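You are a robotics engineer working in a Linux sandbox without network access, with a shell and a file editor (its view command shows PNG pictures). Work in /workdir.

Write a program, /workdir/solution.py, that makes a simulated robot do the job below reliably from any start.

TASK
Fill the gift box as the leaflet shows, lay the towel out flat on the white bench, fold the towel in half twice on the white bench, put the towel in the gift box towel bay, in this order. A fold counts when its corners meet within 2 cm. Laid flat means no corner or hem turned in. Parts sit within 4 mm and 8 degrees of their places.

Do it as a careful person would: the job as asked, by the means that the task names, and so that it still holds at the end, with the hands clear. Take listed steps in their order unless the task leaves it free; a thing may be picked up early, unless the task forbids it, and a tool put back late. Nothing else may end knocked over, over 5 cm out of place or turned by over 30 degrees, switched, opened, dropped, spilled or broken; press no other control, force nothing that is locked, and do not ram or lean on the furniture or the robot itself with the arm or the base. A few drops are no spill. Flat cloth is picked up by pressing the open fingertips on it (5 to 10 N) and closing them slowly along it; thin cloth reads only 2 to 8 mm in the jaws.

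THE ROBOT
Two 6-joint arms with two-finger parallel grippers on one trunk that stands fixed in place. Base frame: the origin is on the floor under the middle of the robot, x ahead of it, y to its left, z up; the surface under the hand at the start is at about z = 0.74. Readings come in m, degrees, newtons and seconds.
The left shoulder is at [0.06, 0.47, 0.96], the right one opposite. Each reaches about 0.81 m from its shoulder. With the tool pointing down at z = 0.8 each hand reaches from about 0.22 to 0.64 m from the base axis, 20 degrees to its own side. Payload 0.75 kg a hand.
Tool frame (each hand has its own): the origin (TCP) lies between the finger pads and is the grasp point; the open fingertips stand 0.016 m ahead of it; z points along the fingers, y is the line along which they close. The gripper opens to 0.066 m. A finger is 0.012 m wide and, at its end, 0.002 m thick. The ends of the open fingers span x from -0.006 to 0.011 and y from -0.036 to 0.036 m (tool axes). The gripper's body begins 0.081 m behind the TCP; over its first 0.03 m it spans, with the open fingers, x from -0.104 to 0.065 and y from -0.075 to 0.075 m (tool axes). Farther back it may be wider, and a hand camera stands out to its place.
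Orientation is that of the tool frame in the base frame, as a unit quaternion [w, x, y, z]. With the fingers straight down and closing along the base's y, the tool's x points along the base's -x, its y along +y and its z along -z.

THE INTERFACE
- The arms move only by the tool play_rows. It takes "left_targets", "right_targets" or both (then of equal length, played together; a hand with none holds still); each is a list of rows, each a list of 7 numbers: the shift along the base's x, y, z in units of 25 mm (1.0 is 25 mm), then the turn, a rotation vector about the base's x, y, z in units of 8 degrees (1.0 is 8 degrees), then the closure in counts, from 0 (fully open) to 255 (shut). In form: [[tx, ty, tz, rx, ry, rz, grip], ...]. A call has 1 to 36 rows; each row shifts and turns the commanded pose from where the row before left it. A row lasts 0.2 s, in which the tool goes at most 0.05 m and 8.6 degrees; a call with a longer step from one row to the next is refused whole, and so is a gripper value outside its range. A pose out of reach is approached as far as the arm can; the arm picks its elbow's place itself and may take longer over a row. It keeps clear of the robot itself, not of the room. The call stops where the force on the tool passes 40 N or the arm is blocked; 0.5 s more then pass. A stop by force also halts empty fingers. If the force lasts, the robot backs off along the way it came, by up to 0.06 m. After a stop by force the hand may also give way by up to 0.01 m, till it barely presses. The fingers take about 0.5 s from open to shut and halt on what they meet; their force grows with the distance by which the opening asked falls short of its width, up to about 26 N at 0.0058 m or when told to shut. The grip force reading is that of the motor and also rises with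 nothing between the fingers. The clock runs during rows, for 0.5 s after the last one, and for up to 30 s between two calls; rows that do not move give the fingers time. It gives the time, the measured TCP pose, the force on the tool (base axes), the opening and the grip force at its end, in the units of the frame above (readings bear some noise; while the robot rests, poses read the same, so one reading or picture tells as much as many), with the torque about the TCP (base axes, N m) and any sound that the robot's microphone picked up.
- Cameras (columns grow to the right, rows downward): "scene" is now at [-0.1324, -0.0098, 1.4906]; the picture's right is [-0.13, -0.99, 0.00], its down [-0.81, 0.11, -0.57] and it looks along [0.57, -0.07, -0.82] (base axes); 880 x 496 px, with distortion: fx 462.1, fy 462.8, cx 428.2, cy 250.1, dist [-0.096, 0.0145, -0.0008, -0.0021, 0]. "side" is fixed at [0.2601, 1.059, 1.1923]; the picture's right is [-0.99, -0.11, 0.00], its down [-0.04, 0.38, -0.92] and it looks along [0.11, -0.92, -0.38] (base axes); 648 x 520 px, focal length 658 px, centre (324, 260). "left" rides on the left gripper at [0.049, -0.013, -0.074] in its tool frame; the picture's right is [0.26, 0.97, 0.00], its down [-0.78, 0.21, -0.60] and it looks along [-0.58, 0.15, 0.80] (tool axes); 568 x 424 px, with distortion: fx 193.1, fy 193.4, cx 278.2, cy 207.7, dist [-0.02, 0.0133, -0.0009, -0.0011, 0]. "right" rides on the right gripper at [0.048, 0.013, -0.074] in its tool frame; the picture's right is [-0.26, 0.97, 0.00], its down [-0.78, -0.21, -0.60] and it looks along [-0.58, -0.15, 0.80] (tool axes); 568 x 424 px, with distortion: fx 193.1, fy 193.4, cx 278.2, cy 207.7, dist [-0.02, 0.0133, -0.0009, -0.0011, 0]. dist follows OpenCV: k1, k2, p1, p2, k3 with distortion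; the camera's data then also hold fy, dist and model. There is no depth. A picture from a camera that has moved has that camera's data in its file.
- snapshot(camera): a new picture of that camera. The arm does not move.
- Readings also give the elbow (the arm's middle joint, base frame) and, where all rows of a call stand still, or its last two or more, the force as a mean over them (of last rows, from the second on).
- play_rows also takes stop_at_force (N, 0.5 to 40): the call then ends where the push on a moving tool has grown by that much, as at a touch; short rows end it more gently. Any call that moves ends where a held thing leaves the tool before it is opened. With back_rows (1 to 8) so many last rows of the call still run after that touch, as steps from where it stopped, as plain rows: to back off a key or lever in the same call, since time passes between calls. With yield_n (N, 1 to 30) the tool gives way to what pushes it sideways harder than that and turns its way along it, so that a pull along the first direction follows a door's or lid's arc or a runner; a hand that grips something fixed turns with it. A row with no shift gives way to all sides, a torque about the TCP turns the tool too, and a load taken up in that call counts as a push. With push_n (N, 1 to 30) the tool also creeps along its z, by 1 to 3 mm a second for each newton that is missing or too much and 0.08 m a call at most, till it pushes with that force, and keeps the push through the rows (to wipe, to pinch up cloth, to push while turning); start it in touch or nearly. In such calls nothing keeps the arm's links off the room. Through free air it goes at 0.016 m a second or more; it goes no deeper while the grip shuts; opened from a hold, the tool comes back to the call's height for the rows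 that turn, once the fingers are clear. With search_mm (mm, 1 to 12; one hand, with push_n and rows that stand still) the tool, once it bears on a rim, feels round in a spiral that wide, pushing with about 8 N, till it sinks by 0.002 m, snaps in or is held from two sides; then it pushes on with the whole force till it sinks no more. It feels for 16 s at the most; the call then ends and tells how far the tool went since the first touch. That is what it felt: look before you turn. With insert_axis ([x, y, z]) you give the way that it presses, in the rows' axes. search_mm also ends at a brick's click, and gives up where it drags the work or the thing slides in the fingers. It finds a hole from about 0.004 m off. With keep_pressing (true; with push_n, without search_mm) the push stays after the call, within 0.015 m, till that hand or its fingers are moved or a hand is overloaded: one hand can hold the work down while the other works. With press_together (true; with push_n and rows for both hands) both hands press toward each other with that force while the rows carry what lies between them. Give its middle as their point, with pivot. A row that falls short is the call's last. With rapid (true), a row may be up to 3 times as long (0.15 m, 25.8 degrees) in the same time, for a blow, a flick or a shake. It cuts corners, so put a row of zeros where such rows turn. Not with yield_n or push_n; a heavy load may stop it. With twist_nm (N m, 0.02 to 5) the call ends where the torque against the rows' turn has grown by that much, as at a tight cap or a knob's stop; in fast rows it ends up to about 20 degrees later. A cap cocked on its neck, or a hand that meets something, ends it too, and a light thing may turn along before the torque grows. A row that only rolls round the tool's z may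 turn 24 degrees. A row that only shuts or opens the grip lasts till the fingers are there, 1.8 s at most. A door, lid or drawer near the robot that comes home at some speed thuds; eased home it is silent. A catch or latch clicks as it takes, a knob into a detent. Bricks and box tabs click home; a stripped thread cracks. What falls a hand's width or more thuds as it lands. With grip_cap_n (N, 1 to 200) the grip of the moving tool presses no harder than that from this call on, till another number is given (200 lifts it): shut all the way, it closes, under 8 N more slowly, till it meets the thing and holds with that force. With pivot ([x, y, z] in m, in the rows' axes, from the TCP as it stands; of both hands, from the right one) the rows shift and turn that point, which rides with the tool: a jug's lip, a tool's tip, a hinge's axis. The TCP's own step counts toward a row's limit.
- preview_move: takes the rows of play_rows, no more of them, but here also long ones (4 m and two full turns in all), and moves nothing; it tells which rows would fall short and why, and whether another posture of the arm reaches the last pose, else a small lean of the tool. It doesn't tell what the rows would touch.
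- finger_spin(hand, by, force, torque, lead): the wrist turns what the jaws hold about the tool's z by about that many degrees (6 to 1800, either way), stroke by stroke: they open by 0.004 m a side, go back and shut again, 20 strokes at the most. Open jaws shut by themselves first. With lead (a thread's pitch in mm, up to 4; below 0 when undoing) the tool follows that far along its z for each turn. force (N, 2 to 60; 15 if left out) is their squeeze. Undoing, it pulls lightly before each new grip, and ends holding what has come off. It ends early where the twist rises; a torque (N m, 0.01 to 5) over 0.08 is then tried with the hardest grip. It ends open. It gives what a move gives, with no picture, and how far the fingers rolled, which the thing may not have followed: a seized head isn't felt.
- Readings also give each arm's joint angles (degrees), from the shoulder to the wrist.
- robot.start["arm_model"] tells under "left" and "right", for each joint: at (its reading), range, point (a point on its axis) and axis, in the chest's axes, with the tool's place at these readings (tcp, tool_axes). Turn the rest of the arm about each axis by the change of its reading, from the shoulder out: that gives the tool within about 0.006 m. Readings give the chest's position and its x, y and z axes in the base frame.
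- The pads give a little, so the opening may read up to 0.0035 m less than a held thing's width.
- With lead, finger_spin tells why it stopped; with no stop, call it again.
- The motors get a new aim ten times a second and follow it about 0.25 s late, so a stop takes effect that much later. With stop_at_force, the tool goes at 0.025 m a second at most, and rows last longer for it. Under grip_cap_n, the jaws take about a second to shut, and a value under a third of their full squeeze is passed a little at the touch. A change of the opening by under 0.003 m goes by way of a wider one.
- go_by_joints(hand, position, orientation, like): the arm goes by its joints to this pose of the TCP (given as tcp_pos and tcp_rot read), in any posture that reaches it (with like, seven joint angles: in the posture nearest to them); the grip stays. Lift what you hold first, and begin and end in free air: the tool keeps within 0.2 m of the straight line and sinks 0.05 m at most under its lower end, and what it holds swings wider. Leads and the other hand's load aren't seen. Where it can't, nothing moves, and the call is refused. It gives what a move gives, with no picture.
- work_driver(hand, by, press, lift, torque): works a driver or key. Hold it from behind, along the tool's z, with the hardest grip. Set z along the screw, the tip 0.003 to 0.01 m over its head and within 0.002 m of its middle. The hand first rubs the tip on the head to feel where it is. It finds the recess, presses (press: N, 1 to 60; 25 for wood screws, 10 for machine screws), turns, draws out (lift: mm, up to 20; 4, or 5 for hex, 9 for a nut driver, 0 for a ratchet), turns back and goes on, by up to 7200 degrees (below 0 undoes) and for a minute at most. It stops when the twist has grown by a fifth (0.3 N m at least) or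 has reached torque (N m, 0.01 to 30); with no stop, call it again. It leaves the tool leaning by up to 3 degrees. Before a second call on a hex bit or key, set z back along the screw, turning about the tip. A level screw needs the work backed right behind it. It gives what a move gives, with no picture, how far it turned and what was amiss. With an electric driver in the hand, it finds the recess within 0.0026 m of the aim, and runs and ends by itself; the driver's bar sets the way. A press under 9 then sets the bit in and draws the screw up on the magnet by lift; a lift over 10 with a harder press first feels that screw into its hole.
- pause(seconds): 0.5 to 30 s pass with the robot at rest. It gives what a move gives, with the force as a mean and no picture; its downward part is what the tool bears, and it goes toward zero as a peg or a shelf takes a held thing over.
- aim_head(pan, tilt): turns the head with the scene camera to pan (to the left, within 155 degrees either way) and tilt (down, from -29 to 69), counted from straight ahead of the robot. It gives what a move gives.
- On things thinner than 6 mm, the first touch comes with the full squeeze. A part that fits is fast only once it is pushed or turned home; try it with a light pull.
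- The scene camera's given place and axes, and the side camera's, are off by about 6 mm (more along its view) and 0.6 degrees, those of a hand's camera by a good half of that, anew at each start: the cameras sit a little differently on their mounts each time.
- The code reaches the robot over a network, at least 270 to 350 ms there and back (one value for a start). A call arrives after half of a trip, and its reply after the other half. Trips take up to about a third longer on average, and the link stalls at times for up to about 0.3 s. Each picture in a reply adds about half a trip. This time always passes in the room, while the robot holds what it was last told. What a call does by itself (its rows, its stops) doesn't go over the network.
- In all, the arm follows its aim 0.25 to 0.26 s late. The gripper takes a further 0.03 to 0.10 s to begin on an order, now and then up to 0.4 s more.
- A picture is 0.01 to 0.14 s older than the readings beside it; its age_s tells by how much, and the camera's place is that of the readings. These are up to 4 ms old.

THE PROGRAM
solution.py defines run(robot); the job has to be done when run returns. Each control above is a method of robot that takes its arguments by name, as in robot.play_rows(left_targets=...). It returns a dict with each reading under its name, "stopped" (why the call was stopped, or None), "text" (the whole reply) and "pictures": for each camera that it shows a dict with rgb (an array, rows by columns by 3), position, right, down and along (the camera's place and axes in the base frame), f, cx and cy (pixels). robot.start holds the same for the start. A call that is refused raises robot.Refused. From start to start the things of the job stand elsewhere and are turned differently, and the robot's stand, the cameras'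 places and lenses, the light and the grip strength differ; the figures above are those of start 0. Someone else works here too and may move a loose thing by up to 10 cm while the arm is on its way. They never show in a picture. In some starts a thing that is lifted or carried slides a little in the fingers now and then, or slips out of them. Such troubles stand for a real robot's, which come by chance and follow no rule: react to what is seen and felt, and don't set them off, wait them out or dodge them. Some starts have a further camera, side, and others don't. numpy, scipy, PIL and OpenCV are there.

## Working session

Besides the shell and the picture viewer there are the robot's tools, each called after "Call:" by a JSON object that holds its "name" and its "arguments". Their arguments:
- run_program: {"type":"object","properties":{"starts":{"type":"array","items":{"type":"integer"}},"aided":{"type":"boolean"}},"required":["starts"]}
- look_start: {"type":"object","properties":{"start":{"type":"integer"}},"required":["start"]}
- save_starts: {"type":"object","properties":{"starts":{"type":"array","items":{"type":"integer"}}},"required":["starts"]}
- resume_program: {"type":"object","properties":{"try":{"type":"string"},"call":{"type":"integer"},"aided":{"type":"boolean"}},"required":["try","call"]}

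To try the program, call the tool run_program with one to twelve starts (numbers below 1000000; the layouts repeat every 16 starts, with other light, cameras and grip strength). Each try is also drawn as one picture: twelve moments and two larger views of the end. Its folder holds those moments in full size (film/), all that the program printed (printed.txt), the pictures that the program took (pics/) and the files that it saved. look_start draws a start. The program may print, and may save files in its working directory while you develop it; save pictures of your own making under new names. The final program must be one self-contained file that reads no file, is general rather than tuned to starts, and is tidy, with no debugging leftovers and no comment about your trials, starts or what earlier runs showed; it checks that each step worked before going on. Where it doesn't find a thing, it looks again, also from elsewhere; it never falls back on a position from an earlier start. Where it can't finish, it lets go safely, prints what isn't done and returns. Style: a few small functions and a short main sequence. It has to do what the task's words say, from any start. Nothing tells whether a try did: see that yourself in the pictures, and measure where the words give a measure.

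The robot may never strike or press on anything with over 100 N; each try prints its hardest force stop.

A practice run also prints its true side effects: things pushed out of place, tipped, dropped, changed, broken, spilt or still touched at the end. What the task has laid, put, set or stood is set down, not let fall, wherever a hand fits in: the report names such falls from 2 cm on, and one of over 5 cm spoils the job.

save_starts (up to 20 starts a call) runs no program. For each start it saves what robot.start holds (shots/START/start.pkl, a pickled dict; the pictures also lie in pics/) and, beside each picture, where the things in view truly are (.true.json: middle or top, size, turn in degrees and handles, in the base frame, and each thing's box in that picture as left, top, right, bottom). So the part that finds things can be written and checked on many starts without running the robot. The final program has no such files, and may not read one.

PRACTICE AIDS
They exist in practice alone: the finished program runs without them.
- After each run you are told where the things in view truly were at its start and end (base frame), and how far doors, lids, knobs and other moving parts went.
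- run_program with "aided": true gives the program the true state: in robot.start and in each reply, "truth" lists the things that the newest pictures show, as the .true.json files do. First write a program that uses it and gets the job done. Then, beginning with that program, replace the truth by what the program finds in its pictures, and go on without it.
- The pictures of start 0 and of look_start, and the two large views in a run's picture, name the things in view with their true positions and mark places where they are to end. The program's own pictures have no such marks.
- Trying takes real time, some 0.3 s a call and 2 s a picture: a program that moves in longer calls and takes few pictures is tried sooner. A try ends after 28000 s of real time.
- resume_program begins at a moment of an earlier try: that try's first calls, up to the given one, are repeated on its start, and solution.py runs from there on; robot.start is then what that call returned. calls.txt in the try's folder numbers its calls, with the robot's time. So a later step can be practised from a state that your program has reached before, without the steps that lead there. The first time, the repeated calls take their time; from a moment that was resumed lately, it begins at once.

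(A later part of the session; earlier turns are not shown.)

```bash
mkdir -p /workdir/dev; cd /workdir; cat > solution.py <<'EOF'
import numpy as np, time, pickle
from scipy.spatial.transform import Rotation as Rot
def q2R(q): return Rot.from_quat([q[1],q[2],q[3],q[0]]).as_matrix()
def R2q(R):
    q=Rot.from_matrix(R).as_quat(); return [q[3],q[0],q[1],q[2]]
DOWN=np.diag([-1.,1,-1])
def Rz(a): return Rot.from_euler('z',a,degrees=True).as_matrix()
def Ry(a): return Rot.from_euler('y',a,degrees=True).as_matrix()
def run(robot):
    s=robot.start
    print([m for m in dir(robot) if not m.startswith('_')])
    cmd={h:[np.array(s[h+'_tcp_pos']),q2R(s[h+'_tcp_rot'])] for h in('left','right')}
    def rows(h,p,R,n):
        dp=(np.array(p)-cmd[h][0])/n/0.025; dr=np.degrees(Rot.from_matrix(R@cmd[h][1].T).as_rotvec())/n/8
        cmd[h]=[np.array(p),R]
        return [[*map(float,dp),*map(float,dr),0]]*n
    t=time.time()
    r=robot.play_rows(left_targets=rows('left',[0.3,0.5,1.0],Rz(0)@DOWN,14),right_targets=rows('right',[0.3,-0.55,1.0],Rz(0)@DOWN,14))
    print(time.time()-t,r['text'],list(r['pictures']),list(r))
    t=time.time()
    r=robot.aim_head(pan=0,tilt=45); print(time.time()-t,r['text'],list(r['pictures']))
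    t=time.time()
    r=robot.snapshot(camera='scene'); print(time.time()-t,r['text'],list(r['pictures']),list(r))
    for i in range(3):
        t=time.time()
        r=robot.play_rows(right_targets=[[0,0,0,0,0,0,0]]*2); print(time.time()-t,r['time_s'],r['right_tcp_pos'],r['right_force'],list(r['pictures']))
    r=robot.play_rows(right_targets=rows('right',[0.62,-0.12,0.92],Ry(-30)@DOWN,16)); print(r['text'])
    r=robot.snapshot(camera='right')
    r=robot.play_rows(right_targets=rows('right',[0.68,-0.12,0.86],Ry(-40)@DOWN,8)); print(r['text'])
    r=robot.snapshot(camera='right')
    r=robot.preview_move(right_targets=rows('right',[0.68,0.3,0.86],Ry(-40)@DOWN,8)); print(r['text'])
EOF
```

```text
(no output)
```

Call:
{"name": "run_program", "arguments": {"starts": [0]}}

```text
start 0: the program ran to its end; ended at 18 s after 11 calls; force stops 0; side effects: none; picture: runs/002_start0/film.png
truly, at the start (base frame, m): gift box middle [0.45, -0.369, 0.758], turned -173.0 degrees; shampoo bottle middle [0.556, 0.012, 0.781], turned -158.0 degrees; body wash bottle middle [0.474, -0.049, 0.781], turned 112.0 degrees; lotion bottle middle [0.564, -0.171, 0.781], turned 162.0 degrees; bath oil bottle middle [0.348, 0.114, 0.781], turned 98.0 degrees; bath salt jar middle [0.326, -0.02, 0.766], turned -52.0 degrees; hand cream jar middle [0.459, -0.162, 0.763], turned -168.0 degrees; candle tin middle [0.445, 0.122, 0.761], turned -161.0 degrees; towel middle [0.457, 0.279, 0.773], its own corners [[0.359, 0.289, 0.747], [0.447, 0.339, 0.747], [0.6, 0.235, 0.757], [0.488, 0.351, 0.798]], 23% lying open; white bench top [0.59, -0.08, 0.74], turned -90.0 degrees; gift box towel bay top [0.519, -0.36, 0.744], turned -173.0 degrees; towel tray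 middle [0.476, 0.334, 0.751], turned -75.0 degrees
truly, at the end (base frame, m): gift box middle [0.45, -0.369, 0.758], turned -173.0 degrees; shampoo bottle middle [0.556, 0.012, 0.781], turned -158.0 degrees; body wash bottle middle [0.474, -0.049, 0.781], turned 112.0 degrees; lotion bottle middle [0.564, -0.171, 0.781], turned 162.0 degrees; bath oil bottle middle [0.348, 0.114, 0.781], turned 98.0 degrees; bath salt jar middle [0.326, -0.02, 0.766], turned -52.0 degrees; hand cream jar middle [0.459, -0.162, 0.763], turned -168.0 degrees; candle tin middle [0.445, 0.122, 0.761], turned -161.0 degrees; towel middle [0.457, 0.279, 0.773], its own corners [[0.359, 0.289, 0.747], [0.447, 0.339, 0.747], [0.6, 0.235, 0.757], [0.488, 0.351, 0.798]], 23% lying open; white bench top [0.59, -0.08, 0.74], turned -90.0 degrees; gift box towel bay top [0.519, -0.36, 0.744], turned -173.0 degrees; leaflet middle [0.797, -0.179, 0.873], turned -98.0 degrees; towel tray middle [0.476, 0.334, 0.751], turned -75.0 degrees
41, 1.2621]
right_tcp_pos: [0.293, -0.5484, 1.0041]
right_tcp_rot: [-0.004, -0.002, 1.0, 0.011]
right_force: [-6.0, 4.0, -3.7]
right_moment: [-0.01, 0.14, -0.1]
right_finger_gap: 0.0659
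right_grip_force: 0.0
right_joint angles: [-19.5, -19.7, 0.0, 121.0, 1.0, 79.6, -19.9]
right_elbow: [0.0169, -0.4551, 1.2619]
chest position: [0.0001, 0.0001, 0.96]
chest axes: [[1.0, 0.0, 0.0], [0.0, 1.0, 0.0], [0.0, 0.0, 1.0]]
head pan, tilt: [0.0, 45.0] []
2.3464293479919434 taken ['scene'] ['stopped', 'text', 'taken', 'pictures']
0.962674617767334 6.9 [0.2933, -0.5486, 1.0044] [-4.9, 2.9, -3.6] []
1.145036220550537 8.2 [0.2936, -0.5488, 1.0045] [-3.8, 2.5, -2.5] []
1.3564815521240234 9.5 [0.2937, -0.5489, 1.0046] [-3.5, 2.0, -1.5] []
time_s: 13.8
left_tcp_pos: [0.3012, 0.498, 1.0042]
left_tcp_rot: [-0.001, -0.001, 1.0, -0.01]
left_force: [4.4, -0.3, 1.6]
left_moment: [0.07, 0.08, 0.12]
left_finger_gap: 0.0659
left_grip_force: 0.0
left_joint angles: [-7.5, -20.8, 0.0, 121.9, 1.1, 79.1, -7.6]
left_elbow: [0.01, 0.463, 1.262]
right_tcp_pos: [0.6162, -0.1211, 0.9142]
right_tcp_rot: [0.25, -0.001, 0.968, 0.003]
right_force: [0.6, 1.1, 1.9]
right_moment: [0.12, 0.09, -0.13]
right_finger_gap: 0.0659
right_grip_force: 0.0
right_joint angles: [37.1, 53.2, 0.0, 37.3, -18.2, 66.5, 40.7]
right_elbow: [0.2799, -0.3041, 1.0921]
right joints allow a turn about the tool's z of: [130.0, -210.0]
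chest position: [0.0001, 0.0001, 0.96]
chest axes: [[1.0, 0.0, 0.0], [0.0, 1.0, 0.0], [0.0, 0.0, 1.0]]
head pan, tilt: [0.0, 45.0]
time_s: 17.1
left_tcp_pos: [0.3011, 0.498, 1.0041]
left_tcp_rot: [-0.001, -0.001, 1.0, -0.01]
left_force: [4.5, -2.3, 0.8]
left_moment: [0.07, 0.09, 0.08]
left_finger_gap: 0.0659
left_grip_force: 0.1
left_joint angles: [-7.5, -20.8, 0.0, 121.9, 1.1, 79.1, -7.6]
left_elbow: [0.01, 0.463, 1.262]
right_tcp_pos: [0.6738, -0.1181, 0.8459]
right_tcp_rot: [0.331, -0.009, 0.944, 0.001]
right_force: [10.8, 8.9, -0.4]
right_moment: [-0.02, 0.09, 0.04]
right_finger_gap: 0.0659
right_grip_force: 0.1
right_joint angles: [35.6, 69.3, 0.0, 22.4, -25.0, 57.7, 42.1]
right_elbow: [0.3051, -0.2938, 1.0101]
right joints allow a turn about the tool's z of: [130.0, -210.0]
chest position: [0.0001, 0.0001, 0.96]
chest axes: [[1.0, 0.0, 0.0], [0.0, 1.0, 0.0], [0.0, 0.0, 1.0]]
head pan, tilt: [0.0, 45.0]
right hand would fall short: row 1, 2, 3, 4, 5, 6, 7, 8 (row 1: joint 2 at its end (1 is at the shoulder); short by 0.048 m and 0.0 degrees; no clear posture reaches the last pose from here)
```

```bash
cd /workdir; ls -R runs/002_start0; head -c 1500 runs/002_start0/printed.txt; cat runs/002_start0/calls.txt | cut -c1-200
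```

```text
runs/002_start0:
calls.txt
film
film.png
pics
printed.txt
solution.py

runs/002_start0/film:
00_0s.png
01_0s.png
02_5s.png
03_5s.png
04_5s.png
05_5s.png
06_5s.png
07_14s.png
08_14s.png
09_14s.png
10_18s.png
11_18s.png

runs/002_start0/pics:
000_left.json
000_left.png
000_right.json
000_right.png
000_scene.json
000_scene.png
000_side.json
000_side.png
004_scene.json
004_scene.png
010_right.json
010_right.png
012_right.json
012_right.png
['Refused', 'start']
3.1899049282073975 time_s: 3.5
left_tcp_pos: [0.303, 0.4979, 1.0051]
left_tcp_rot: [0.0, -0.002, 1.0, -0.008]
left_force: [5.7, 0.3, 1.8]
left_moment: [0.06, -0.11, 0.09]
left_finger_gap: 0.0659
left_grip_force: 0.1
left_joint angles: [-7.3, -20.5, 0.0, 121.5, 0.9, 79.2, -7.2]
left_elbow: [0.0111, 0.464, 1.2621]
right_tcp_pos: [0.2922, -0.5482, 1.004]
right_tcp_rot: [-0.004, -0.001, 1.0, 0.011]
right_force: [-6.4, 3.7, -3.5]
right_moment: [-0.06, 0.16, -0.11]
right_finger_gap: 0.0659
right_grip_force: 0.1
right_joint angles: [-19.4, -19.8, 0.0, 121.1, 1.0, 79.7, -19.8]
right_elbow: [0.0169, -0.4551, 1.2619]
left joints allow a turn about the tool's z of: [160.0, -180.0]
right joints allow a turn about the tool's z of: [190.0, -150.0]
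chest position: [0.0001, 0.0001, 0.96]
chest axes: [[1.0, 0.0, 0.0], [0.0, 1.0, 0.0], [0.0, 0.0, 1.0]]
head pan, tilt: [-7.4, 55.2] [] ['stopped', 'text', 'time_s', 'left_tcp_pos', 'left_tcp_rot', 'left_force', 'left_moment', 'left_finger_gap', 'left_grip_force', 'left_joint angles', 'left_elbow', 'right_tcp_pos', 'right_tcp_rot', 'right_force', 'right_moment', 'right_finger_gap', 'right_grip_force', 'right_joint angles', 'right_elbow', "left joints allow a turn about the tool's z of", "right joints allow a turn about the tool's z of", 'chest position', 'chest axes', 'head pan, tilt', 'pictures']
1.50331711769104 time_s: 5.0
left_tcp_pos: [0.302, 0.4978, 1.0046]
left_tcp_rot: [0.0, -0.001, 1.0, -0.009]
left_force: [7.0, -1.0,1 3.5 s play_rows
2 5.0 s aim_head
3 5.5 s snapshot
4 6.9 s play_rows
5 8.2 s play_rows
6 9.5 s play_rows
7 13.8 s play_rows
8 14.2 s snapshot
9 17.1 s play_rows
10 17.5 s snapshot
11 18.1 s preview_move
```

```bash
cd /workdir; python3 -c "
import cv2,numpy as np
a=cv2.imread('runs/002_start0/pics/004_scene.png')[20:220,360:640]
a=cv2.resize(a,None,fx=3,fy=3,interpolation=cv2.INTER_CUBIC)
b=cv2.imread('runs/002_start0/pics/012_right.png')[::-1,::-1]
b=cv2.resize(b,None,fx=600/424,fy=600/424,interpolation=cv2.INTER_CUBIC)
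cv2.imwrite('v/a.png',np.hstack([a,b]))"
```

```text
(no output)
```

View /workdir/v/a.png

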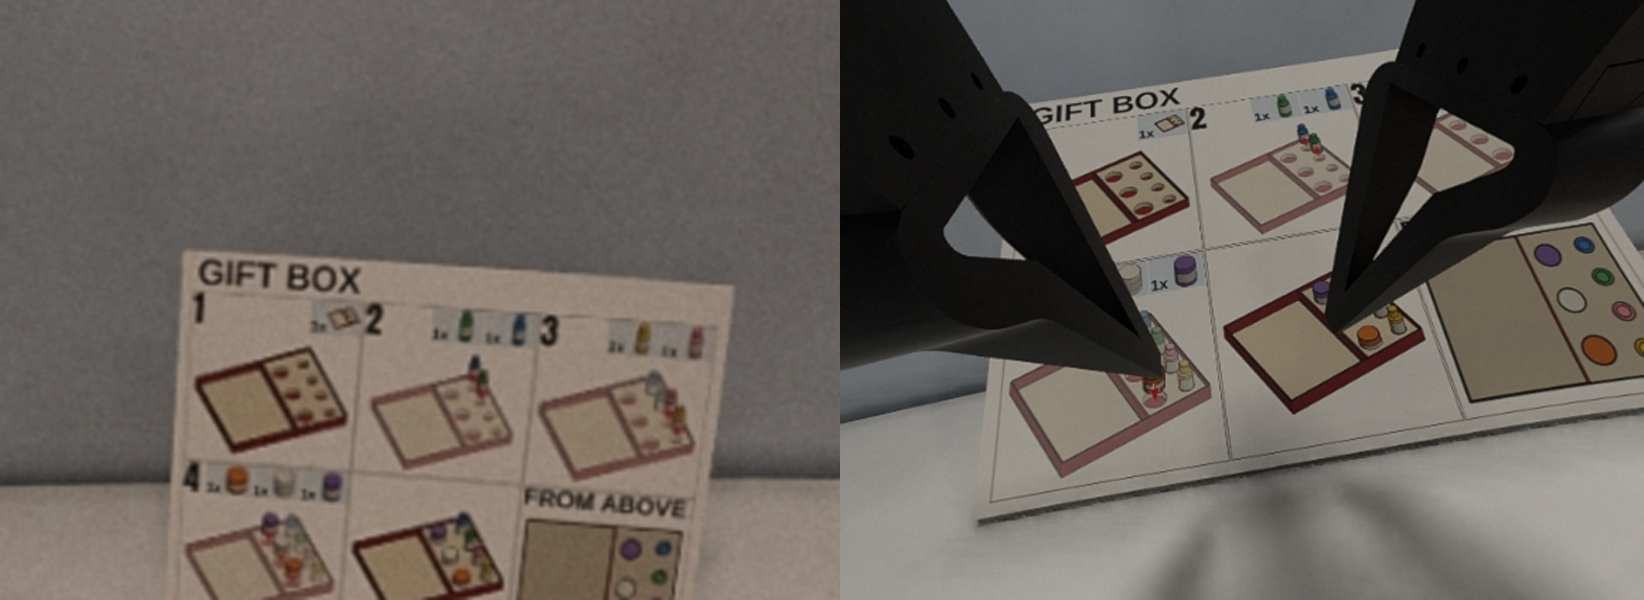

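```bash
cd /workdir; cat > solution.py <<'EOF'
import numpy as np, time, pickle
from scipy.spatial.transform import Rotation as Rot
def q2R(q): return Rot.from_quat([q[1],q[2],q[3],q[0]]).as_matrix()
DOWN=np.diag([-1.,1,-1])
def Rz(a): return Rot.from_euler('z',a,degrees=True).as_matrix()
def Ry(a): return Rot.from_euler('y',a,degrees=True).as_matrix()
def run(robot):
    s=robot.start
    cmd={h:[np.array(s[h+'_tcp_pos']),q2R(s[h+'_tcp_rot'])] for h in('left','right')}
    def rows(h,p,R,n):
        dp=(np.array(p)-cmd[h][0])/n/0.025; dr=np.degrees(Rot.from_matrix(R@cmd[h][1].T).as_rotvec())/n/8
        cmd[h]=[np.array(p),R]
        return [[*map(float,dp),*map(float,dr),0]]*n
    r=robot.play_rows(left_targets=rows('left',[0.25,0.62,1.05],Rz(30)@DOWN,14),right_targets=rows('right',[0.22,-0.66,1.05],Rz(-30)@DOWN,14))
    r=robot.aim_head(pan=0,tilt=45)
    r=robot.snapshot(camera='scene')
    r=robot.aim_head(pan=-5,tilt=38)
    r=robot.snapshot(camera='scene')
EOF
```

```text
(no output)
```

Call:
{"name": "run_program", "arguments": {"starts": [0,1,2,3,4,5,6,7,8,9,10,11]}}

```text
start 0: the program ran to its end; ended at 8 s after 5 calls; force stops 0; side effects: none; picture: runs/003_start0/film.png
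truly, at the start (base frame, m): gift box middle [0.45, -0.369, 0.758], turned -173.0 degrees; shampoo bottle middle [0.556, 0.012, 0.781], turned -158.0 degrees; body wash bottle middle [0.474, -0.049, 0.781], turned 112.0 degrees; lotion bottle middle [0.564, -0.171, 0.781], turned 162.0 degrees; bath oil bottle middle [0.348, 0.114, 0.781], turned 98.0 degrees; bath salt jar middle [0.326, -0.02, 0.766], turned -52.0 degrees; hand cream jar middle [0.459, -0.162, 0.763], turned -168.0 degrees; candle tin middle [0.445, 0.122, 0.761], turned -161.0 degrees; towel middle [0.457, 0.279, 0.773], its own corners [[0.359, 0.289, 0.747], [0.447, 0.339, 0.747], [0.6, 0.235, 0.757], [0.488, 0.351, 0.798]], 23% lying open; white bench top [0.59, -0.08, 0.74], turned -90.0 degrees; gift box towel bay top [0.519, -0.36, 0.744], turned -173.0 degrees; towel tray middle [0.476, 0.334, 0.751], turned -75.0 degrees
truly, at the end (base frame, m): gift box middle [0.45, -0.369, 0.758], turned -173.0 degrees; shampoo bottle middle [0.556, 0.012, 0.781], turned -158.0 degrees; body wash bottle middle [0.474, -0.049, 0.781], turned 112.0 degrees; lotion bottle middle [0.564, -0.171, 0.781], turned 162.0 degrees; bath oil bottle middle [0.348, 0.114, 0.781], turned 98.0 degrees; bath salt jar middle [0.326, -0.02, 0.766], turned -52.0 degrees; hand cream jar middle [0.459, -0.162, 0.763], turned -168.0 degrees; candle tin middle [0.445, 0.122, 0.761], turned -161.0 degrees; towel middle [0.457, 0.279, 0.773], its own corners [[0.359, 0.289, 0.747], [0.447, 0.339, 0.747], [0.6, 0.235, 0.757], [0.488, 0.351, 0.798]], 23% lying open; white bench top [0.59, -0.08, 0.74], turned -90.0 degrees; gift box towel bay top [0.519, -0.36, 0.744], turned -173.0 degrees; grey lead middle [0.384,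 -0.905, 0.743]

start 1: the program ran to its end; ended at 8 s after 5 calls; force stops 0; side effects: none; picture: runs/003_start1/film.png
truly, at the start (base frame, m): gift box middle [0.439, -0.372, 0.758], turned -90.0 degrees; shampoo bottle middle [0.595, -0.143, 0.781], turned -50.0 degrees; body wash bottle middle [0.373, 0.066, 0.781], turned -98.0 degrees; lotion bottle middle [0.504, -0.09, 0.781], turned -44.0 degrees; bath oil bottle middle [0.464, 0.046, 0.781], turned 156.0 degrees; bath salt jar middle [0.423, -0.047, 0.766], turned 45.0 degrees; hand cream jar middle [0.316, -0.051, 0.763], turned -136.0 degrees; candle tin middle [0.438, 0.121, 0.761], turned 162.0 degrees; towel middle [0.47, 0.262, 0.765], its own corners [[0.365, 0.278, 0.743], [0.453, 0.3, 0.747], [0.618, 0.201, 0.743], [0.413, 0.191, 0.743]], 32% lying open; white bench top [0.59, -0.08, 0.74], turned -90.0 degrees; gift box towel bay top [0.439, -0.302, 0.744], turned -90.0 degrees; towel tray middle [0.537, 0.355, 0.751], turned -102.0 degrees
truly, at the end (base frame, m): gift box middle [0.439, -0.372, 0.758], turned -90.0 degrees; shampoo bottle middle [0.595, -0.143, 0.781], turned -50.0 degrees; body wash bottle middle [0.373, 0.066, 0.781], turned -98.0 degrees; lotion bottle middle [0.504, -0.09, 0.781], turned -44.0 degrees; bath oil bottle middle [0.464, 0.046, 0.781], turned 156.0 degrees; bath salt jar middle [0.423, -0.047, 0.766], turned 45.0 degrees; hand cream jar middle [0.316, -0.051, 0.763], turned -136.0 degrees; candle tin middle [0.438, 0.121, 0.761], turned 162.0 degrees; towel middle [0.47, 0.262, 0.765], its own corners [[0.365, 0.278, 0.743], [0.453, 0.3, 0.747], [0.618, 0.201, 0.743], [0.413, 0.191, 0.743]], 32% lying open; white bench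 top [0.59, -0.08, 0.74], turned -90.0 degrees; gift box towel bay top [0.439, -0.302, 0.744], turned -90.0 degrees; grey lead middle [0.384, -0.905, 0.743]

start 2: the program ran to its end; ended at 7 s after 5 calls; force stops 0; side effects: none; picture: runs/003_start2/film.png
truly, at the start (base frame, m): gift box middle [0.437, -0.391, 0.758], turned -99.0 degrees; shampoo bottle middle [0.46, 0.12, 0.781], turned 76.0 degrees; body wash bottle middle [0.548, 0.013, 0.781], turned -71.0 degrees; lotion bottle middle [0.399, 0.131, 0.781], turned -75.0 degrees; bath oil bottle middle [0.292, 0.023, 0.781], turned -162.0 degrees; bath salt jar middle [0.417, 0.033, 0.766], turned -16.0 degrees; hand cream jar middle [0.475, -0.163, 0.763], turned 28.0 degrees; candle tin middle [0.277, -0.073, 0.761], turned -12.0 degrees; towel middle [0.41, 0.329, 0.773], its own corners [[0.281, 0.344, 0.744], [0.42, 0.4, 0.749], [0.536, 0.285, 0.747], [0.436, 0.396, 0.749]], 22% lying open; white bench top [0.54, -0.03, 0.74], turned -90.0 degrees; gift box towel bay top [0.448, -0.322, 0.744], turned -99.0 degrees
truly, at the end (base frame, m): gift box middle [0.437, -0.391, 0.758], turned -99.0 degrees; shampoo bottle middle [0.46, 0.12, 0.781], turned 76.0 degrees; body wash bottle middle [0.548, 0.013, 0.781], turned -71.0 degrees; lotion bottle middle [0.399, 0.131, 0.781], turned -75.0 degrees; bath oil bottle middle [0.292, 0.023, 0.781], turned -162.0 degrees; bath salt jar middle [0.417, 0.033, 0.766], turned -16.0 degrees; hand cream jar middle [0.475, -0.163, 0.763], turned 28.0 degrees; candle tin middle [0.277, -0.073, 0.761], turned -12.0 degrees; towel middle [0.41, 0.329, 0.773], its own corners [[0.281, 0.344, 0.744], [0.42, 0.4, 0.749], [0.536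, 0.285, 0.747], [0.436, 0.396, 0.749]], 22% lying open; white bench top [0.54, -0.03, 0.74], turned -90.0 degrees; gift box towel bay top [0.448, -0.322, 0.744], turned -99.0 degrees; grey lead middle [0.334, -0.855, 0.743]; grey plug middle [0.472, -0.809, 0.746], turned -90.0 degrees

start 3: the program ran to its end; ended at 8 s after 5 calls; force stops 0; side effects: none; picture: runs/003_start3/film.png
truly, at the start (base frame, m): gift box middle [0.526, -0.361, 0.758], turned -174.0 degrees; shampoo bottle middle [0.416, 0.223, 0.781], turned -71.0 degrees; body wash bottle middle [0.585, 0.01, 0.781], turned -83.0 degrees; lotion bottle middle [0.522, -0.015, 0.781], turned -150.0 degrees; bath oil bottle middle [0.322, -0.064, 0.781], turned 6.0 degrees; bath salt jar middle [0.324, -0.164, 0.766], turned 79.0 degrees; hand cream jar middle [0.659, 0.201, 0.763], turned 84.0 degrees; candle tin middle [0.41, 0.145, 0.761], turned -14.0 degrees; towel middle [0.456, 0.381, 0.772], its own corners [[0.357, 0.392, 0.747], [0.449, 0.438, 0.747], [0.592, 0.331, 0.743], [0.472, 0.443, 0.764]], 24% lying open; white bench top [0.59, 0.02, 0.74], turned -90.0 degrees; gift box towel bay top [0.595, -0.354, 0.744], turned -174.0 degrees; towel tray middle [0.439, 0.439, 0.751], turned -112.0 degrees
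truly, at the end (base frame, m): gift box middle [0.526, -0.361, 0.758], turned -174.0 degrees; shampoo bottle middle [0.416, 0.223, 0.781], turned -71.0 degrees; body wash bottle middle [0.585, 0.01, 0.781], turned -83.0 degrees; lotion bottle middle [0.522, -0.015, 0.781], turned -150.0 degrees; bath oil bottle middle [0.322, -0.064, 0.781], turned 6.0 degrees; bath salt jar middle [0.324, -0.164, 0.766], turned 79.0 degrees; hand cream jar middle [0.659, 0.201, 0.763], turned 84.0 degrees; candle tin middle [0.41, 0.145, 0.761], turned -14.0 degrees; towel middle [0.456, 0.381, 0.772], its own corners [[0.357, 0.392, 0.747], [0.449, 0.438, 0.747], [0.592, 0.331, 0.743], [0.472, 0.443, 0.764]], 24% lying open; white bench top [0.59, 0.02, 0.74], turned -90.0 degrees; gift box towel bay top [0.595, -0.354, 0.744], turned -174.0 degrees; grey lead middle [0.384, -0.805, 0.743]; towel tray middle [0.439, 0.439, 0.751], turned -112.0 degrees; grey plug middle [0.522, -0.759, 0.746], turned -90.0 degrees

start 4: the program ran to its end; ended at 8 s after 5 calls; force stops 0; side effects: none; picture: runs/003_start4/film.png
truly, at the start (base frame, m): gift box middle [0.553, -0.26, 0.758], turned -20.0 degrees; shampoo bottle middle [0.459, 0.028, 0.781], turned 99.0 degrees; body wash bottle middle [0.449, -0.036, 0.781], turned 112.0 degrees; lotion bottle middle [0.584, 0.088, 0.781], turned 153.0 degrees; bath oil bottle middle [0.399, 0.147, 0.781], turned 121.0 degrees; bath salt jar middle [0.608, -0.005, 0.766], turned -63.0 degrees; hand cream jar middle [0.529, 0.016, 0.763], turned -85.0 degrees; candle tin middle [0.337, 0.011, 0.761], turned 165.0 degrees; towel middle [0.506, 0.329, 0.772], its own corners [[0.407, 0.342, 0.747], [0.498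, 0.388, 0.747], [0.643, 0.267, 0.757], [0.53, 0.383, 0.771]], 24% lying open; white bench top [0.64, -0.03, 0.74], turned -90.0 degrees; gift box towel bay top [0.488, -0.236, 0.744], turned -20.0 degrees; towel tray middle [0.495, 0.35, 0.751], turned -102.0 degrees
truly, at the end (base frame, m): gift box middle [0.553, -0.26, 0.758], turned -20.0 degrees; shampoo bottle middle [0.459, 0.028, 0.781], turned 99.0 degrees; body wash bottle middle [0.449, -0.036, 0.781], turned 112.0 degrees; lotion bottle middle [0.584, 0.088, 0.781], turned 153.0 degrees; bath oil bottle middle [0.399, 0.147, 0.781], turned 121.0 degrees; bath salt jar middle [0.608, -0.005, 0.766], turned -63.0 degrees; hand cream jar middle [0.529, 0.016, 0.763], turned -85.0 degrees; candle tin middle [0.337, 0.011, 0.761], turned 165.0 degrees; towel middle [0.506, 0.329, 0.772], its own corners [[0.407, 0.342, 0.747], [0.498, 0.388, 0.747], [0.643, 0.267, 0.757], [0.53, 0.383, 0.771]], 24% lying open; white bench top [0.64, -0.03, 0.74], turned -90.0 degrees; gift box towel bay top [0.488, -0.236, 0.744], turned -20.0 degrees; grey lead middle [0.434, -0.855, 0.743]

start 5: the program ran to its end; ended at 7 s after 5 calls; force stops 0; side effects: none; picture: runs/003_start5/film.png
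truly, at the start (base frame, m): gift box middle [0.491, -0.3, 0.758], turned 21.0 degrees; shampoo bottle middle [0.418, 0.005, 0.781], turned 144.0 degrees; body wash bottle middle [0.616, 0.056, 0.781], turned 147.0 degrees; lotion bottle middle [0.551, -0.005, 0.781], turned 95.0 degrees; bath oil bottle middle [0.272, 0.232, 0.781], turned -179.0 degrees; bath salt jar middle [0.324, 0.124, 0.766], turned -22.0 degrees; hand cream jar middle [0.348, 0.018, 0.763], turned -163.0 degrees; candle tin middle [0.447, 0.201, 0.761], turned -114.0 degrees; towel middle [0.455, 0.38, 0.77], its own corners [[0.334, 0.454, 0.746], [0.45, 0.44, 0.748], [0.588, 0.319, 0.747], [0.495, 0.45, 0.747]], 25% lying open; white bench top [0.59, 0.02, 0.74], turned -90.0 degrees; gift box towel bay top [0.425, -0.325, 0.744], turned 21.0 degrees; towel tray middle [0.507, 0.41, 0.751], turned -83.0 degrees
truly, at the end (base frame, m): gift box middle [0.491, -0.3, 0.758], turned 21.0 degrees; shampoo bottle middle [0.418, 0.005, 0.781], turned 144.0 degrees; body wash bottle middle [0.616, 0.056, 0.781], turned 147.0 degrees; lotion bottle middle [0.551, -0.005, 0.781], turned 95.0 degrees; bath oil bottle middle [0.272, 0.232, 0.781], turned -179.0 degrees; bath salt jar middle [0.324, 0.124, 0.766], turned -22.0 degrees; hand cream jar middle [0.348, 0.018, 0.763], turned -163.0 degrees; candle tin middle [0.447, 0.201, 0.761], turned -114.0 degrees; towel middle [0.455, 0.38, 0.77], its own corners [[0.334, 0.454, 0.746], [0.45, 0.44, 0.748], [0.588, 0.319, 0.747], [0.495, 0.45, 0.747]], 25% lying open; white bench top [0.59, 0.02, 0.74], turned -90.0 degrees; gift box towel bay top [0.425, -0.325, 0.744], turned 21.0 degrees; grey lead middle [0.384, -0.805, 0.743]; grey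 plug middle [0.522, -0.759, 0.746], turned -90.0 degrees; towel tray middle [0.507, 0.41, 0.751], turned -83.0 degrees

start 6: the program ran to its end; ended at 8 s after 5 calls; force stops 0; side effects: none; picture: runs/003_start6/film.png
truly, at the start (base frame, m): gift box middle [0.504, -0.318, 0.758], turned 106.0 degrees; shampoo bottle middle [0.327, 0.215, 0.781], turned -94.0 degrees; body wash bottle middle [0.587, 0.164, 0.781], turned -130.0 degrees; lotion bottle middle [0.305, 0.132, 0.781], turned 115.0 degrees; bath oil bottle middle [0.594, -0.044, 0.781], turned -25.0 degrees; bath salt jar middle [0.458, -0.049, 0.766], turned 4.0 degrees; hand cream jar middle [0.386, 0.008, 0.763], turned 24.0 degrees; candle tin middle [0.443, 0.239, 0.761], turned 111.0 degrees; towel middle [0.457, 0.479, 0.772], its own corners [[0.359, 0.49, 0.747], [0.449, 0.538, 0.747], [0.586, 0.416, 0.747], [0.474, 0.535, 0.769]], 23% lying open; white bench top [0.59, 0.12, 0.74], turned -90.0 degrees; gift box towel bay top [0.522, -0.386, 0.744], turned 106.0 degrees; towel tray middle [0.479, 0.483, 0.751], turned -96.0 degrees
truly, at the end (base frame, m): gift box middle [0.504, -0.318, 0.758], turned 106.0 degrees; shampoo bottle middle [0.327, 0.215, 0.781], turned -94.0 degrees; body wash bottle middle [0.587, 0.164, 0.781], turned -130.0 degrees; lotion bottle middle [0.305, 0.132, 0.781], turned 115.0 degrees; bath oil bottle middle [0.594, -0.044, 0.781], turned -25.0 degrees; bath salt jar middle [0.458, -0.049, 0.766], turned 4.0 degrees; hand cream jar middle [0.386, 0.008, 0.763], turned 24.0 degrees; candle tin middle [0.443, 0.239, 0.761], turned 111.0 degrees; towel middle [0.457, 0.479, 0.772], its own corners [[0.359, 0.49, 0.747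], [0.449, 0.538, 0.747], [0.586, 0.416, 0.747], [0.474, 0.535, 0.769]], 23% lying open; white bench top [0.59, 0.12, 0.74], turned -90.0 degrees; gift box towel bay top [0.522, -0.386, 0.744], turned 106.0 degrees; grey lead middle [0.384, -0.705, 0.743]; towel tray middle [0.479, 0.483, 0.751], turned -96.0 degrees; grey plug middle [0.522, -0.659, 0.746], turned -90.0 degrees; grey plug middle [0.522, -0.751, 0.746], turned -90.0 degrees

start 7: the program ran to its end; ended at 8 s after 5 calls; force stops 0; side effects: none; picture: runs/003_start7/film.png
truly, at the start (base frame, m): gift box middle [0.417, -0.258, 0.758], turned -89.0 degrees; shampoo bottle middle [0.693, 0.227, 0.781], turned -11.0 degrees; body wash bottle middle [0.585, -0.052, 0.781], turned 15.0 degrees; lotion bottle middle [0.589, 0.198, 0.781], turned -67.0 degrees; bath oil bottle middle [0.472, 0.002, 0.781], turned -172.0 degrees; bath salt jar middle [0.345, 0.062, 0.766], turned 147.0 degrees; hand cream jar middle [0.321, -0.041, 0.763], turned -58.0 degrees; candle tin middle [0.572, 0.044, 0.761], turned 19.0 degrees; towel middle [0.454, 0.43, 0.771], its own corners [[0.357, 0.443, 0.747], [0.449, 0.488, 0.747], [0.589, 0.379, 0.769], [0.469, 0.495, 0.765]], 24% lying open; white bench top [0.59, 0.07, 0.74], turned -90.0 degrees; gift box towel bay top [0.416, -0.188, 0.744], turned -89.0 degrees; towel tray middle [0.453, 0.45, 0.751], turned -75.0 degrees
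truly, at the end (base frame, m): gift box middle [0.417, -0.258, 0.758], turned -89.0 degrees; shampoo bottle middle [0.693, 0.227, 0.781], turned -11.0 degrees; body wash bottle middle [0.585, -0.052, 0.781], turned 15.0 degrees; lotion bottle middle [0.589, 0.198, 0.781], turned -67.0 degrees; bath oil bottle middle [0.472, 0.002, 0.781], turned -172.0 degrees; bath salt jar middle [0.345, 0.062, 0.766], turned 147.0 degrees; hand cream jar middle [0.321, -0.041, 0.763], turned -58.0 degrees; candle tin middle [0.572, 0.044, 0.761], turned 19.0 degrees; towel middle [0.454, 0.43, 0.771], its own corners [[0.357, 0.443, 0.747], [0.449, 0.488, 0.747], [0.589, 0.379, 0.769], [0.469, 0.495, 0.765]], 24% lying open; white bench top [0.59, 0.07, 0.74], turned -90.0 degrees; gift box towel bay top [0.416, -0.188, 0.744], turned -89.0 degrees; grey lead middle [0.384, -0.755, 0.743]; towel tray middle [0.453, 0.45, 0.751], turned -75.0 degrees; grey plug middle [0.522, -0.709, 0.746], turned -90.0 degrees

start 8: the program ran to its end; ended at 8 s after 5 calls; force stops 0; side effects: none; picture: runs/003_start8/film.png
truly, at the start (base frame, m): gift box middle [0.471, -0.405, 0.758], turned -18.0 degrees; shampoo bottle middle [0.504, 0.006, 0.781], turned 71.0 degrees; body wash bottle middle [0.489, -0.159, 0.781], turned -155.0 degrees; lotion bottle middle [0.58, -0.132, 0.781], turned 100.0 degrees; bath oil bottle middle [0.404, -0.119, 0.781], turned 5.0 degrees; bath salt jar middle [0.319, 0.187, 0.766], turned 63.0 degrees; hand cream jar middle [0.305, -0.06, 0.763], turned 127.0 degrees; candle tin middle [0.416, -0.052, 0.761], turned -54.0 degrees; towel middle [0.458, 0.329, 0.772], its own corners [[0.348, 0.345, 0.766], [0.446,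 0.388, 0.747], [0.598, 0.289, 0.743], [0.462, 0.405, 0.752]], 23% lying open; white bench top [0.59, -0.03, 0.74], turned -90.0 degrees; gift box towel bay top [0.405, -0.384, 0.744], turned -18.0 degrees
truly, at the end (base frame, m): gift box middle [0.471, -0.405, 0.758], turned -18.0 degrees; shampoo bottle middle [0.504, 0.006, 0.781], turned 71.0 degrees; body wash bottle middle [0.489, -0.159, 0.781], turned -155.0 degrees; lotion bottle middle [0.58, -0.132, 0.781], turned 100.0 degrees; bath oil bottle middle [0.404, -0.119, 0.781], turned 5.0 degrees; bath salt jar middle [0.319, 0.187, 0.766], turned 63.0 degrees; hand cream jar middle [0.305, -0.06, 0.763], turned 127.0 degrees; candle tin middle [0.416, -0.052, 0.761], turned -54.0 degrees; towel middle [0.458, 0.329, 0.772], its own corners [[0.348, 0.345, 0.766], [0.446, 0.388, 0.747], [0.598, 0.289, 0.743], [0.462, 0.405, 0.752]], 23% lying open; white bench top [0.59, -0.03, 0.74], turned -90.0 degrees; gift box towel bay top [0.405, -0.384, 0.744], turned -18.0 degrees; grey lead middle [0.384, -0.855, 0.743]

start 9: the program ran to its end; ended at 8 s after 5 calls; force stops 0; side effects: none; picture: runs/003_start9/film.png
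truly, at the start (base frame, m): gift box middle [0.467, -0.27, 0.758], turned -119.0 degrees; shampoo bottle middle [0.295, 0.027, 0.781], turned -104.0 degrees; body wash bottle middle [0.3, 0.241, 0.781], turned 76.0 degrees; lotion bottle middle [0.556, 0.029, 0.781], turned -103.0 degrees; bath oil bottle middle [0.413, 0.022, 0.781], turned -29.0 degrees; bath salt jar middle [0.295, 0.112, 0.766], turned 17.0 degrees; hand cream jar middle [0.558, 0.133, 0.763], turned -76.0 degrees; candle tin middle [0.576, 0.259, 0.761], turned -45.0 degrees; towel middle [0.456, 0.431, 0.771], its own corners [[0.357, 0.442, 0.747], [0.448, 0.488, 0.747], [0.594, 0.372, 0.743], [0.477, 0.492, 0.761]], 23% lying open; white bench top [0.59, 0.07, 0.74], turned -90.0 degrees; gift box towel bay top [0.501, -0.209, 0.744], turned -119.0 degrees; towel tray middle [0.423, 0.477, 0.751], turned -71.0 degrees
truly, at the end (base frame, m): gift box middle [0.467, -0.27, 0.758], turned -119.0 degrees; shampoo bottle middle [0.295, 0.027, 0.781], turned -104.0 degrees; body wash bottle middle [0.3, 0.241, 0.781], turned 76.0 degrees; lotion bottle middle [0.556, 0.029, 0.781], turned -103.0 degrees; bath oil bottle middle [0.413, 0.022, 0.781], turned -29.0 degrees; bath salt jar middle [0.295, 0.112, 0.766], turned 17.0 degrees; hand cream jar middle [0.558, 0.133, 0.763], turned -76.0 degrees; candle tin middle [0.576, 0.259, 0.761], turned -45.0 degrees; towel middle [0.456, 0.431, 0.771], its own corners [[0.357, 0.442, 0.747], [0.448, 0.488, 0.747], [0.594, 0.372, 0.743], [0.477, 0.492, 0.761]], 23% lying open; white bench top [0.59, 0.07, 0.74], turned -90.0 degrees; gift box towel bay top [0.501, -0.209, 0.744], turned -119.0 degrees; grey lead middle [0.384, -0.755, 0.743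]; towel tray middle [0.423, 0.477, 0.751], turned -71.0 degrees; grey plug middle [0.523, -0.709, 0.746], turned -90.0 degrees

start 10: the program ran to its end; ended at 8 s after 5 calls; force stops 0; side effects: none; picture: runs/003_start10/film.png
truly, at the start (base frame, m): gift box middle [0.449, -0.406, 0.758], turned 175.0 degrees; shampoo bottle middle [0.286, -0.063, 0.781], turned 10.0 degrees; body wash bottle middle [0.521, -0.01, 0.781], turned -41.0 degrees; lotion bottle middle [0.273, -0.156, 0.781], turned 34.0 degrees; bath oil bottle middle [0.387, 0.042, 0.781], turned -136.0 degrees; bath salt jar middle [0.504, -0.139, 0.766], turned -103.0 degrees; hand cream jar middle [0.598, -0.099, 0.763], turned -148.0 degrees; candle tin middle [0.6, 0.023, 0.761], turned 15.0 degrees; towel middle [0.406, 0.232, 0.772], its own corners [[0.308, 0.242, 0.747], [0.397, 0.288, 0.747], [0.551, 0.183, 0.767], [0.42, 0.294, 0.761]], 23% lying open; white bench top [0.54, -0.13, 0.74], turned -90.0 degrees; gift box towel bay top [0.518, -0.412, 0.744], turned 175.0 degrees; towel tray middle [0.421, 0.268, 0.751], turned -78.0 degrees
truly, at the end (base frame, m): gift box middle [0.449, -0.406, 0.758], turned 175.0 degrees; shampoo bottle middle [0.286, -0.063, 0.781], turned 10.0 degrees; body wash bottle middle [0.521, -0.01, 0.781], turned -41.0 degrees; lotion bottle middle [0.273, -0.156, 0.781], turned 34.0 degrees; bath oil bottle middle [0.387, 0.042, 0.781], turned -136.0 degrees; bath salt jar middle [0.504, -0.139, 0.766], turned -103.0 degrees; hand cream jar middle [0.598, -0.099, 0.763], turned -148.0 degrees; candle tin middle [0.6, 0.023, 0.761], turned 15.0 degrees; towel middle [0.406, 0.232, 0.772], its own corners [[0.308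, 0.242, 0.747], [0.397, 0.288, 0.747], [0.551, 0.183, 0.767], [0.42, 0.294, 0.761]], 23% lying open; white bench top [0.54, -0.13, 0.74], turned -90.0 degrees; gift box towel bay top [0.518, -0.412, 0.744], turned 175.0 degrees; grey lead middle [0.334, -0.955, 0.743]

start 11: the program ran to its end; ended at 7 s after 5 calls; force stops 0; side effects: none; picture: runs/003_start11/film.png
truly, at the start (base frame, m): gift box middle [0.469, -0.52, 0.758], turned 176.0 degrees; shampoo bottle middle [0.486, 0.108, 0.781], turned -59.0 degrees; body wash bottle middle [0.562, -0.175, 0.781], turned 9.0 degrees; lotion bottle middle [0.299, -0.174, 0.781], turned -179.0 degrees; bath oil bottle middle [0.278, 0.043, 0.781], turned 151.0 degrees; bath salt jar middle [0.377, -0.109, 0.766], turned -11.0 degrees; hand cream jar middle [0.32, -0.039, 0.763], turned -8.0 degrees; candle tin middle [0.488, -0.165, 0.761], turned -176.0 degrees; towel middle [0.407, 0.231, 0.772], its own corners [[0.308, 0.241, 0.747], [0.399, 0.288, 0.747], [0.549, 0.172, 0.753], [0.428, 0.287, 0.763]], 23% lying open; white bench top [0.54, -0.13, 0.74], turned -90.0 degrees; gift box towel bay top [0.538, -0.525, 0.744], turned 176.0 degrees; towel tray middle [0.411, 0.288, 0.751], turned -85.0 degrees
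truly, at the end (base frame, m): gift box middle [0.469, -0.52, 0.758], turned 176.0 degrees; shampoo bottle middle [0.486, 0.108, 0.781], turned -59.0 degrees; body wash bottle middle [0.562, -0.175, 0.781], turned 9.0 degrees; lotion bottle middle [0.299, -0.174, 0.781], turned -179.0 degrees; bath oil bottle middle [0.278, 0.043, 0.781], turned 151.0 degrees; bath salt jar middle [0.377, -0.109, 0.766], turned -11.0 degrees; hand cream jar middle [0.32, -0.039, 0.763], turned -8.0 degrees; candle tin middle [0.488, -0.165, 0.761], turned -176.0 degrees; towel middle [0.407, 0.231, 0.772], its own corners [[0.308, 0.241, 0.747], [0.399, 0.288, 0.747], [0.549, 0.172, 0.753], [0.428, 0.287, 0.763]], 23% lying open; white bench top [0.54, -0.13, 0.74], turned -90.0 degrees; gift box towel bay top [0.538, -0.525, 0.744], turned 176.0 degrees; grey lead middle [0.335, -0.955, 0.743]
```

```bash
cd /workdir; cat > dev/util.py <<'EOF'
import cv2, numpy as np, json, glob, pickle
def load(f):
    f=f[:-4] if f.endswith('.png') else f
    p=json.load(open(f+'.json'))
    for k in ('position','right','down','along','dist'):
        if k in p: p[k]=np.array(p[k],float)
    p['rgb']=cv2.imread(f+'.png')[:,:,::-1].copy()
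    return p
def truth(i):
    T={}
    for f in glob.glob(f'/workdir/shots/{i}/pics/*.true.json'):
        for t in json.load(open(f))['things']: T[t['name']]=t
    return T
def proj(p,X):
    X=np.asarray(X,float); R=np.array([p['right'],p['down'],p['along']])
    c=(X-p['position'])@R.T
    x,y=c[...,0]/c[...,2],c[...,1]/c[...,2]
    k1,k2,p1,p2,k3=p.get('dist',[0]*5)
    r2=x*x+y*y; s=1+k1*r2+k2*r2*r2+k3*r2**3
    xd=x*s+2*p1*x*y+p2*(r2+2*x*x); yd=y*s+p1*(r2+2*y*y)+2*p2*x*y
    return np.stack([p['f']*xd+p['cx'],p.get('fy',p['f'])*yd+p['cy']],-1)
def warp(p,o,u,v,w,h):
    jj,ii=np.meshgrid(np.arange(w),np.arange(h))
    X=np.array(o)+jj[...,None]*np.array(u)+ii[...,None]*np.array(v)
    m=proj(p,X).astype(np.float32)
    return cv2.remap(p['rgb'],m[...,0],m[...,1],cv2.INTER_CUBIC)
def save(name,rgb): cv2.imwrite('/workdir/v/'+name+'.png',np.ascontiguousarray(rgb[:,:,::-1]))
def grid(ims,n):
    h=max(i.shape[0] for i in ims); w=max(i.shape[1] for i in ims)
    ims=[np.pad(i,((0,h-i.shape[0]),(0,w-i.shape[1]),(0,0))) for i in ims]
    while len(ims)%n: ims.append(np.zeros_like(ims[0]))
    return np.vstack([np.hstack(ims[i:i+n]) for i in range(0,len(ims),n)])
EOF
ls runs/003_start0/pics; python3 -c "
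import sys; sys.path.insert(0,'dev')
from util import *
ims=[]
for i in range(12):
    p=load(sorted(glob.glob(f'runs/003_start{i}/pics/*scene.png'))[-1])
    b=truth(i)['white bench']['top']
    ims.append(np.clip(warp(p,[b[0]+0.27,b[1]+0.16,1.02],[0,-0.0013,0],[-0.0005,0,-0.0012],380,270)*1.5,0,255).astype(np.uint8))
save('a',grid(ims,4))
"
```

```text
000_left.json
000_left.png
000_right.json
000_right.png
000_scene.json
000_scene.png
000_side.json
000_side.png
004_scene.json
004_scene.png
006_scene.json
006_scene.png
```

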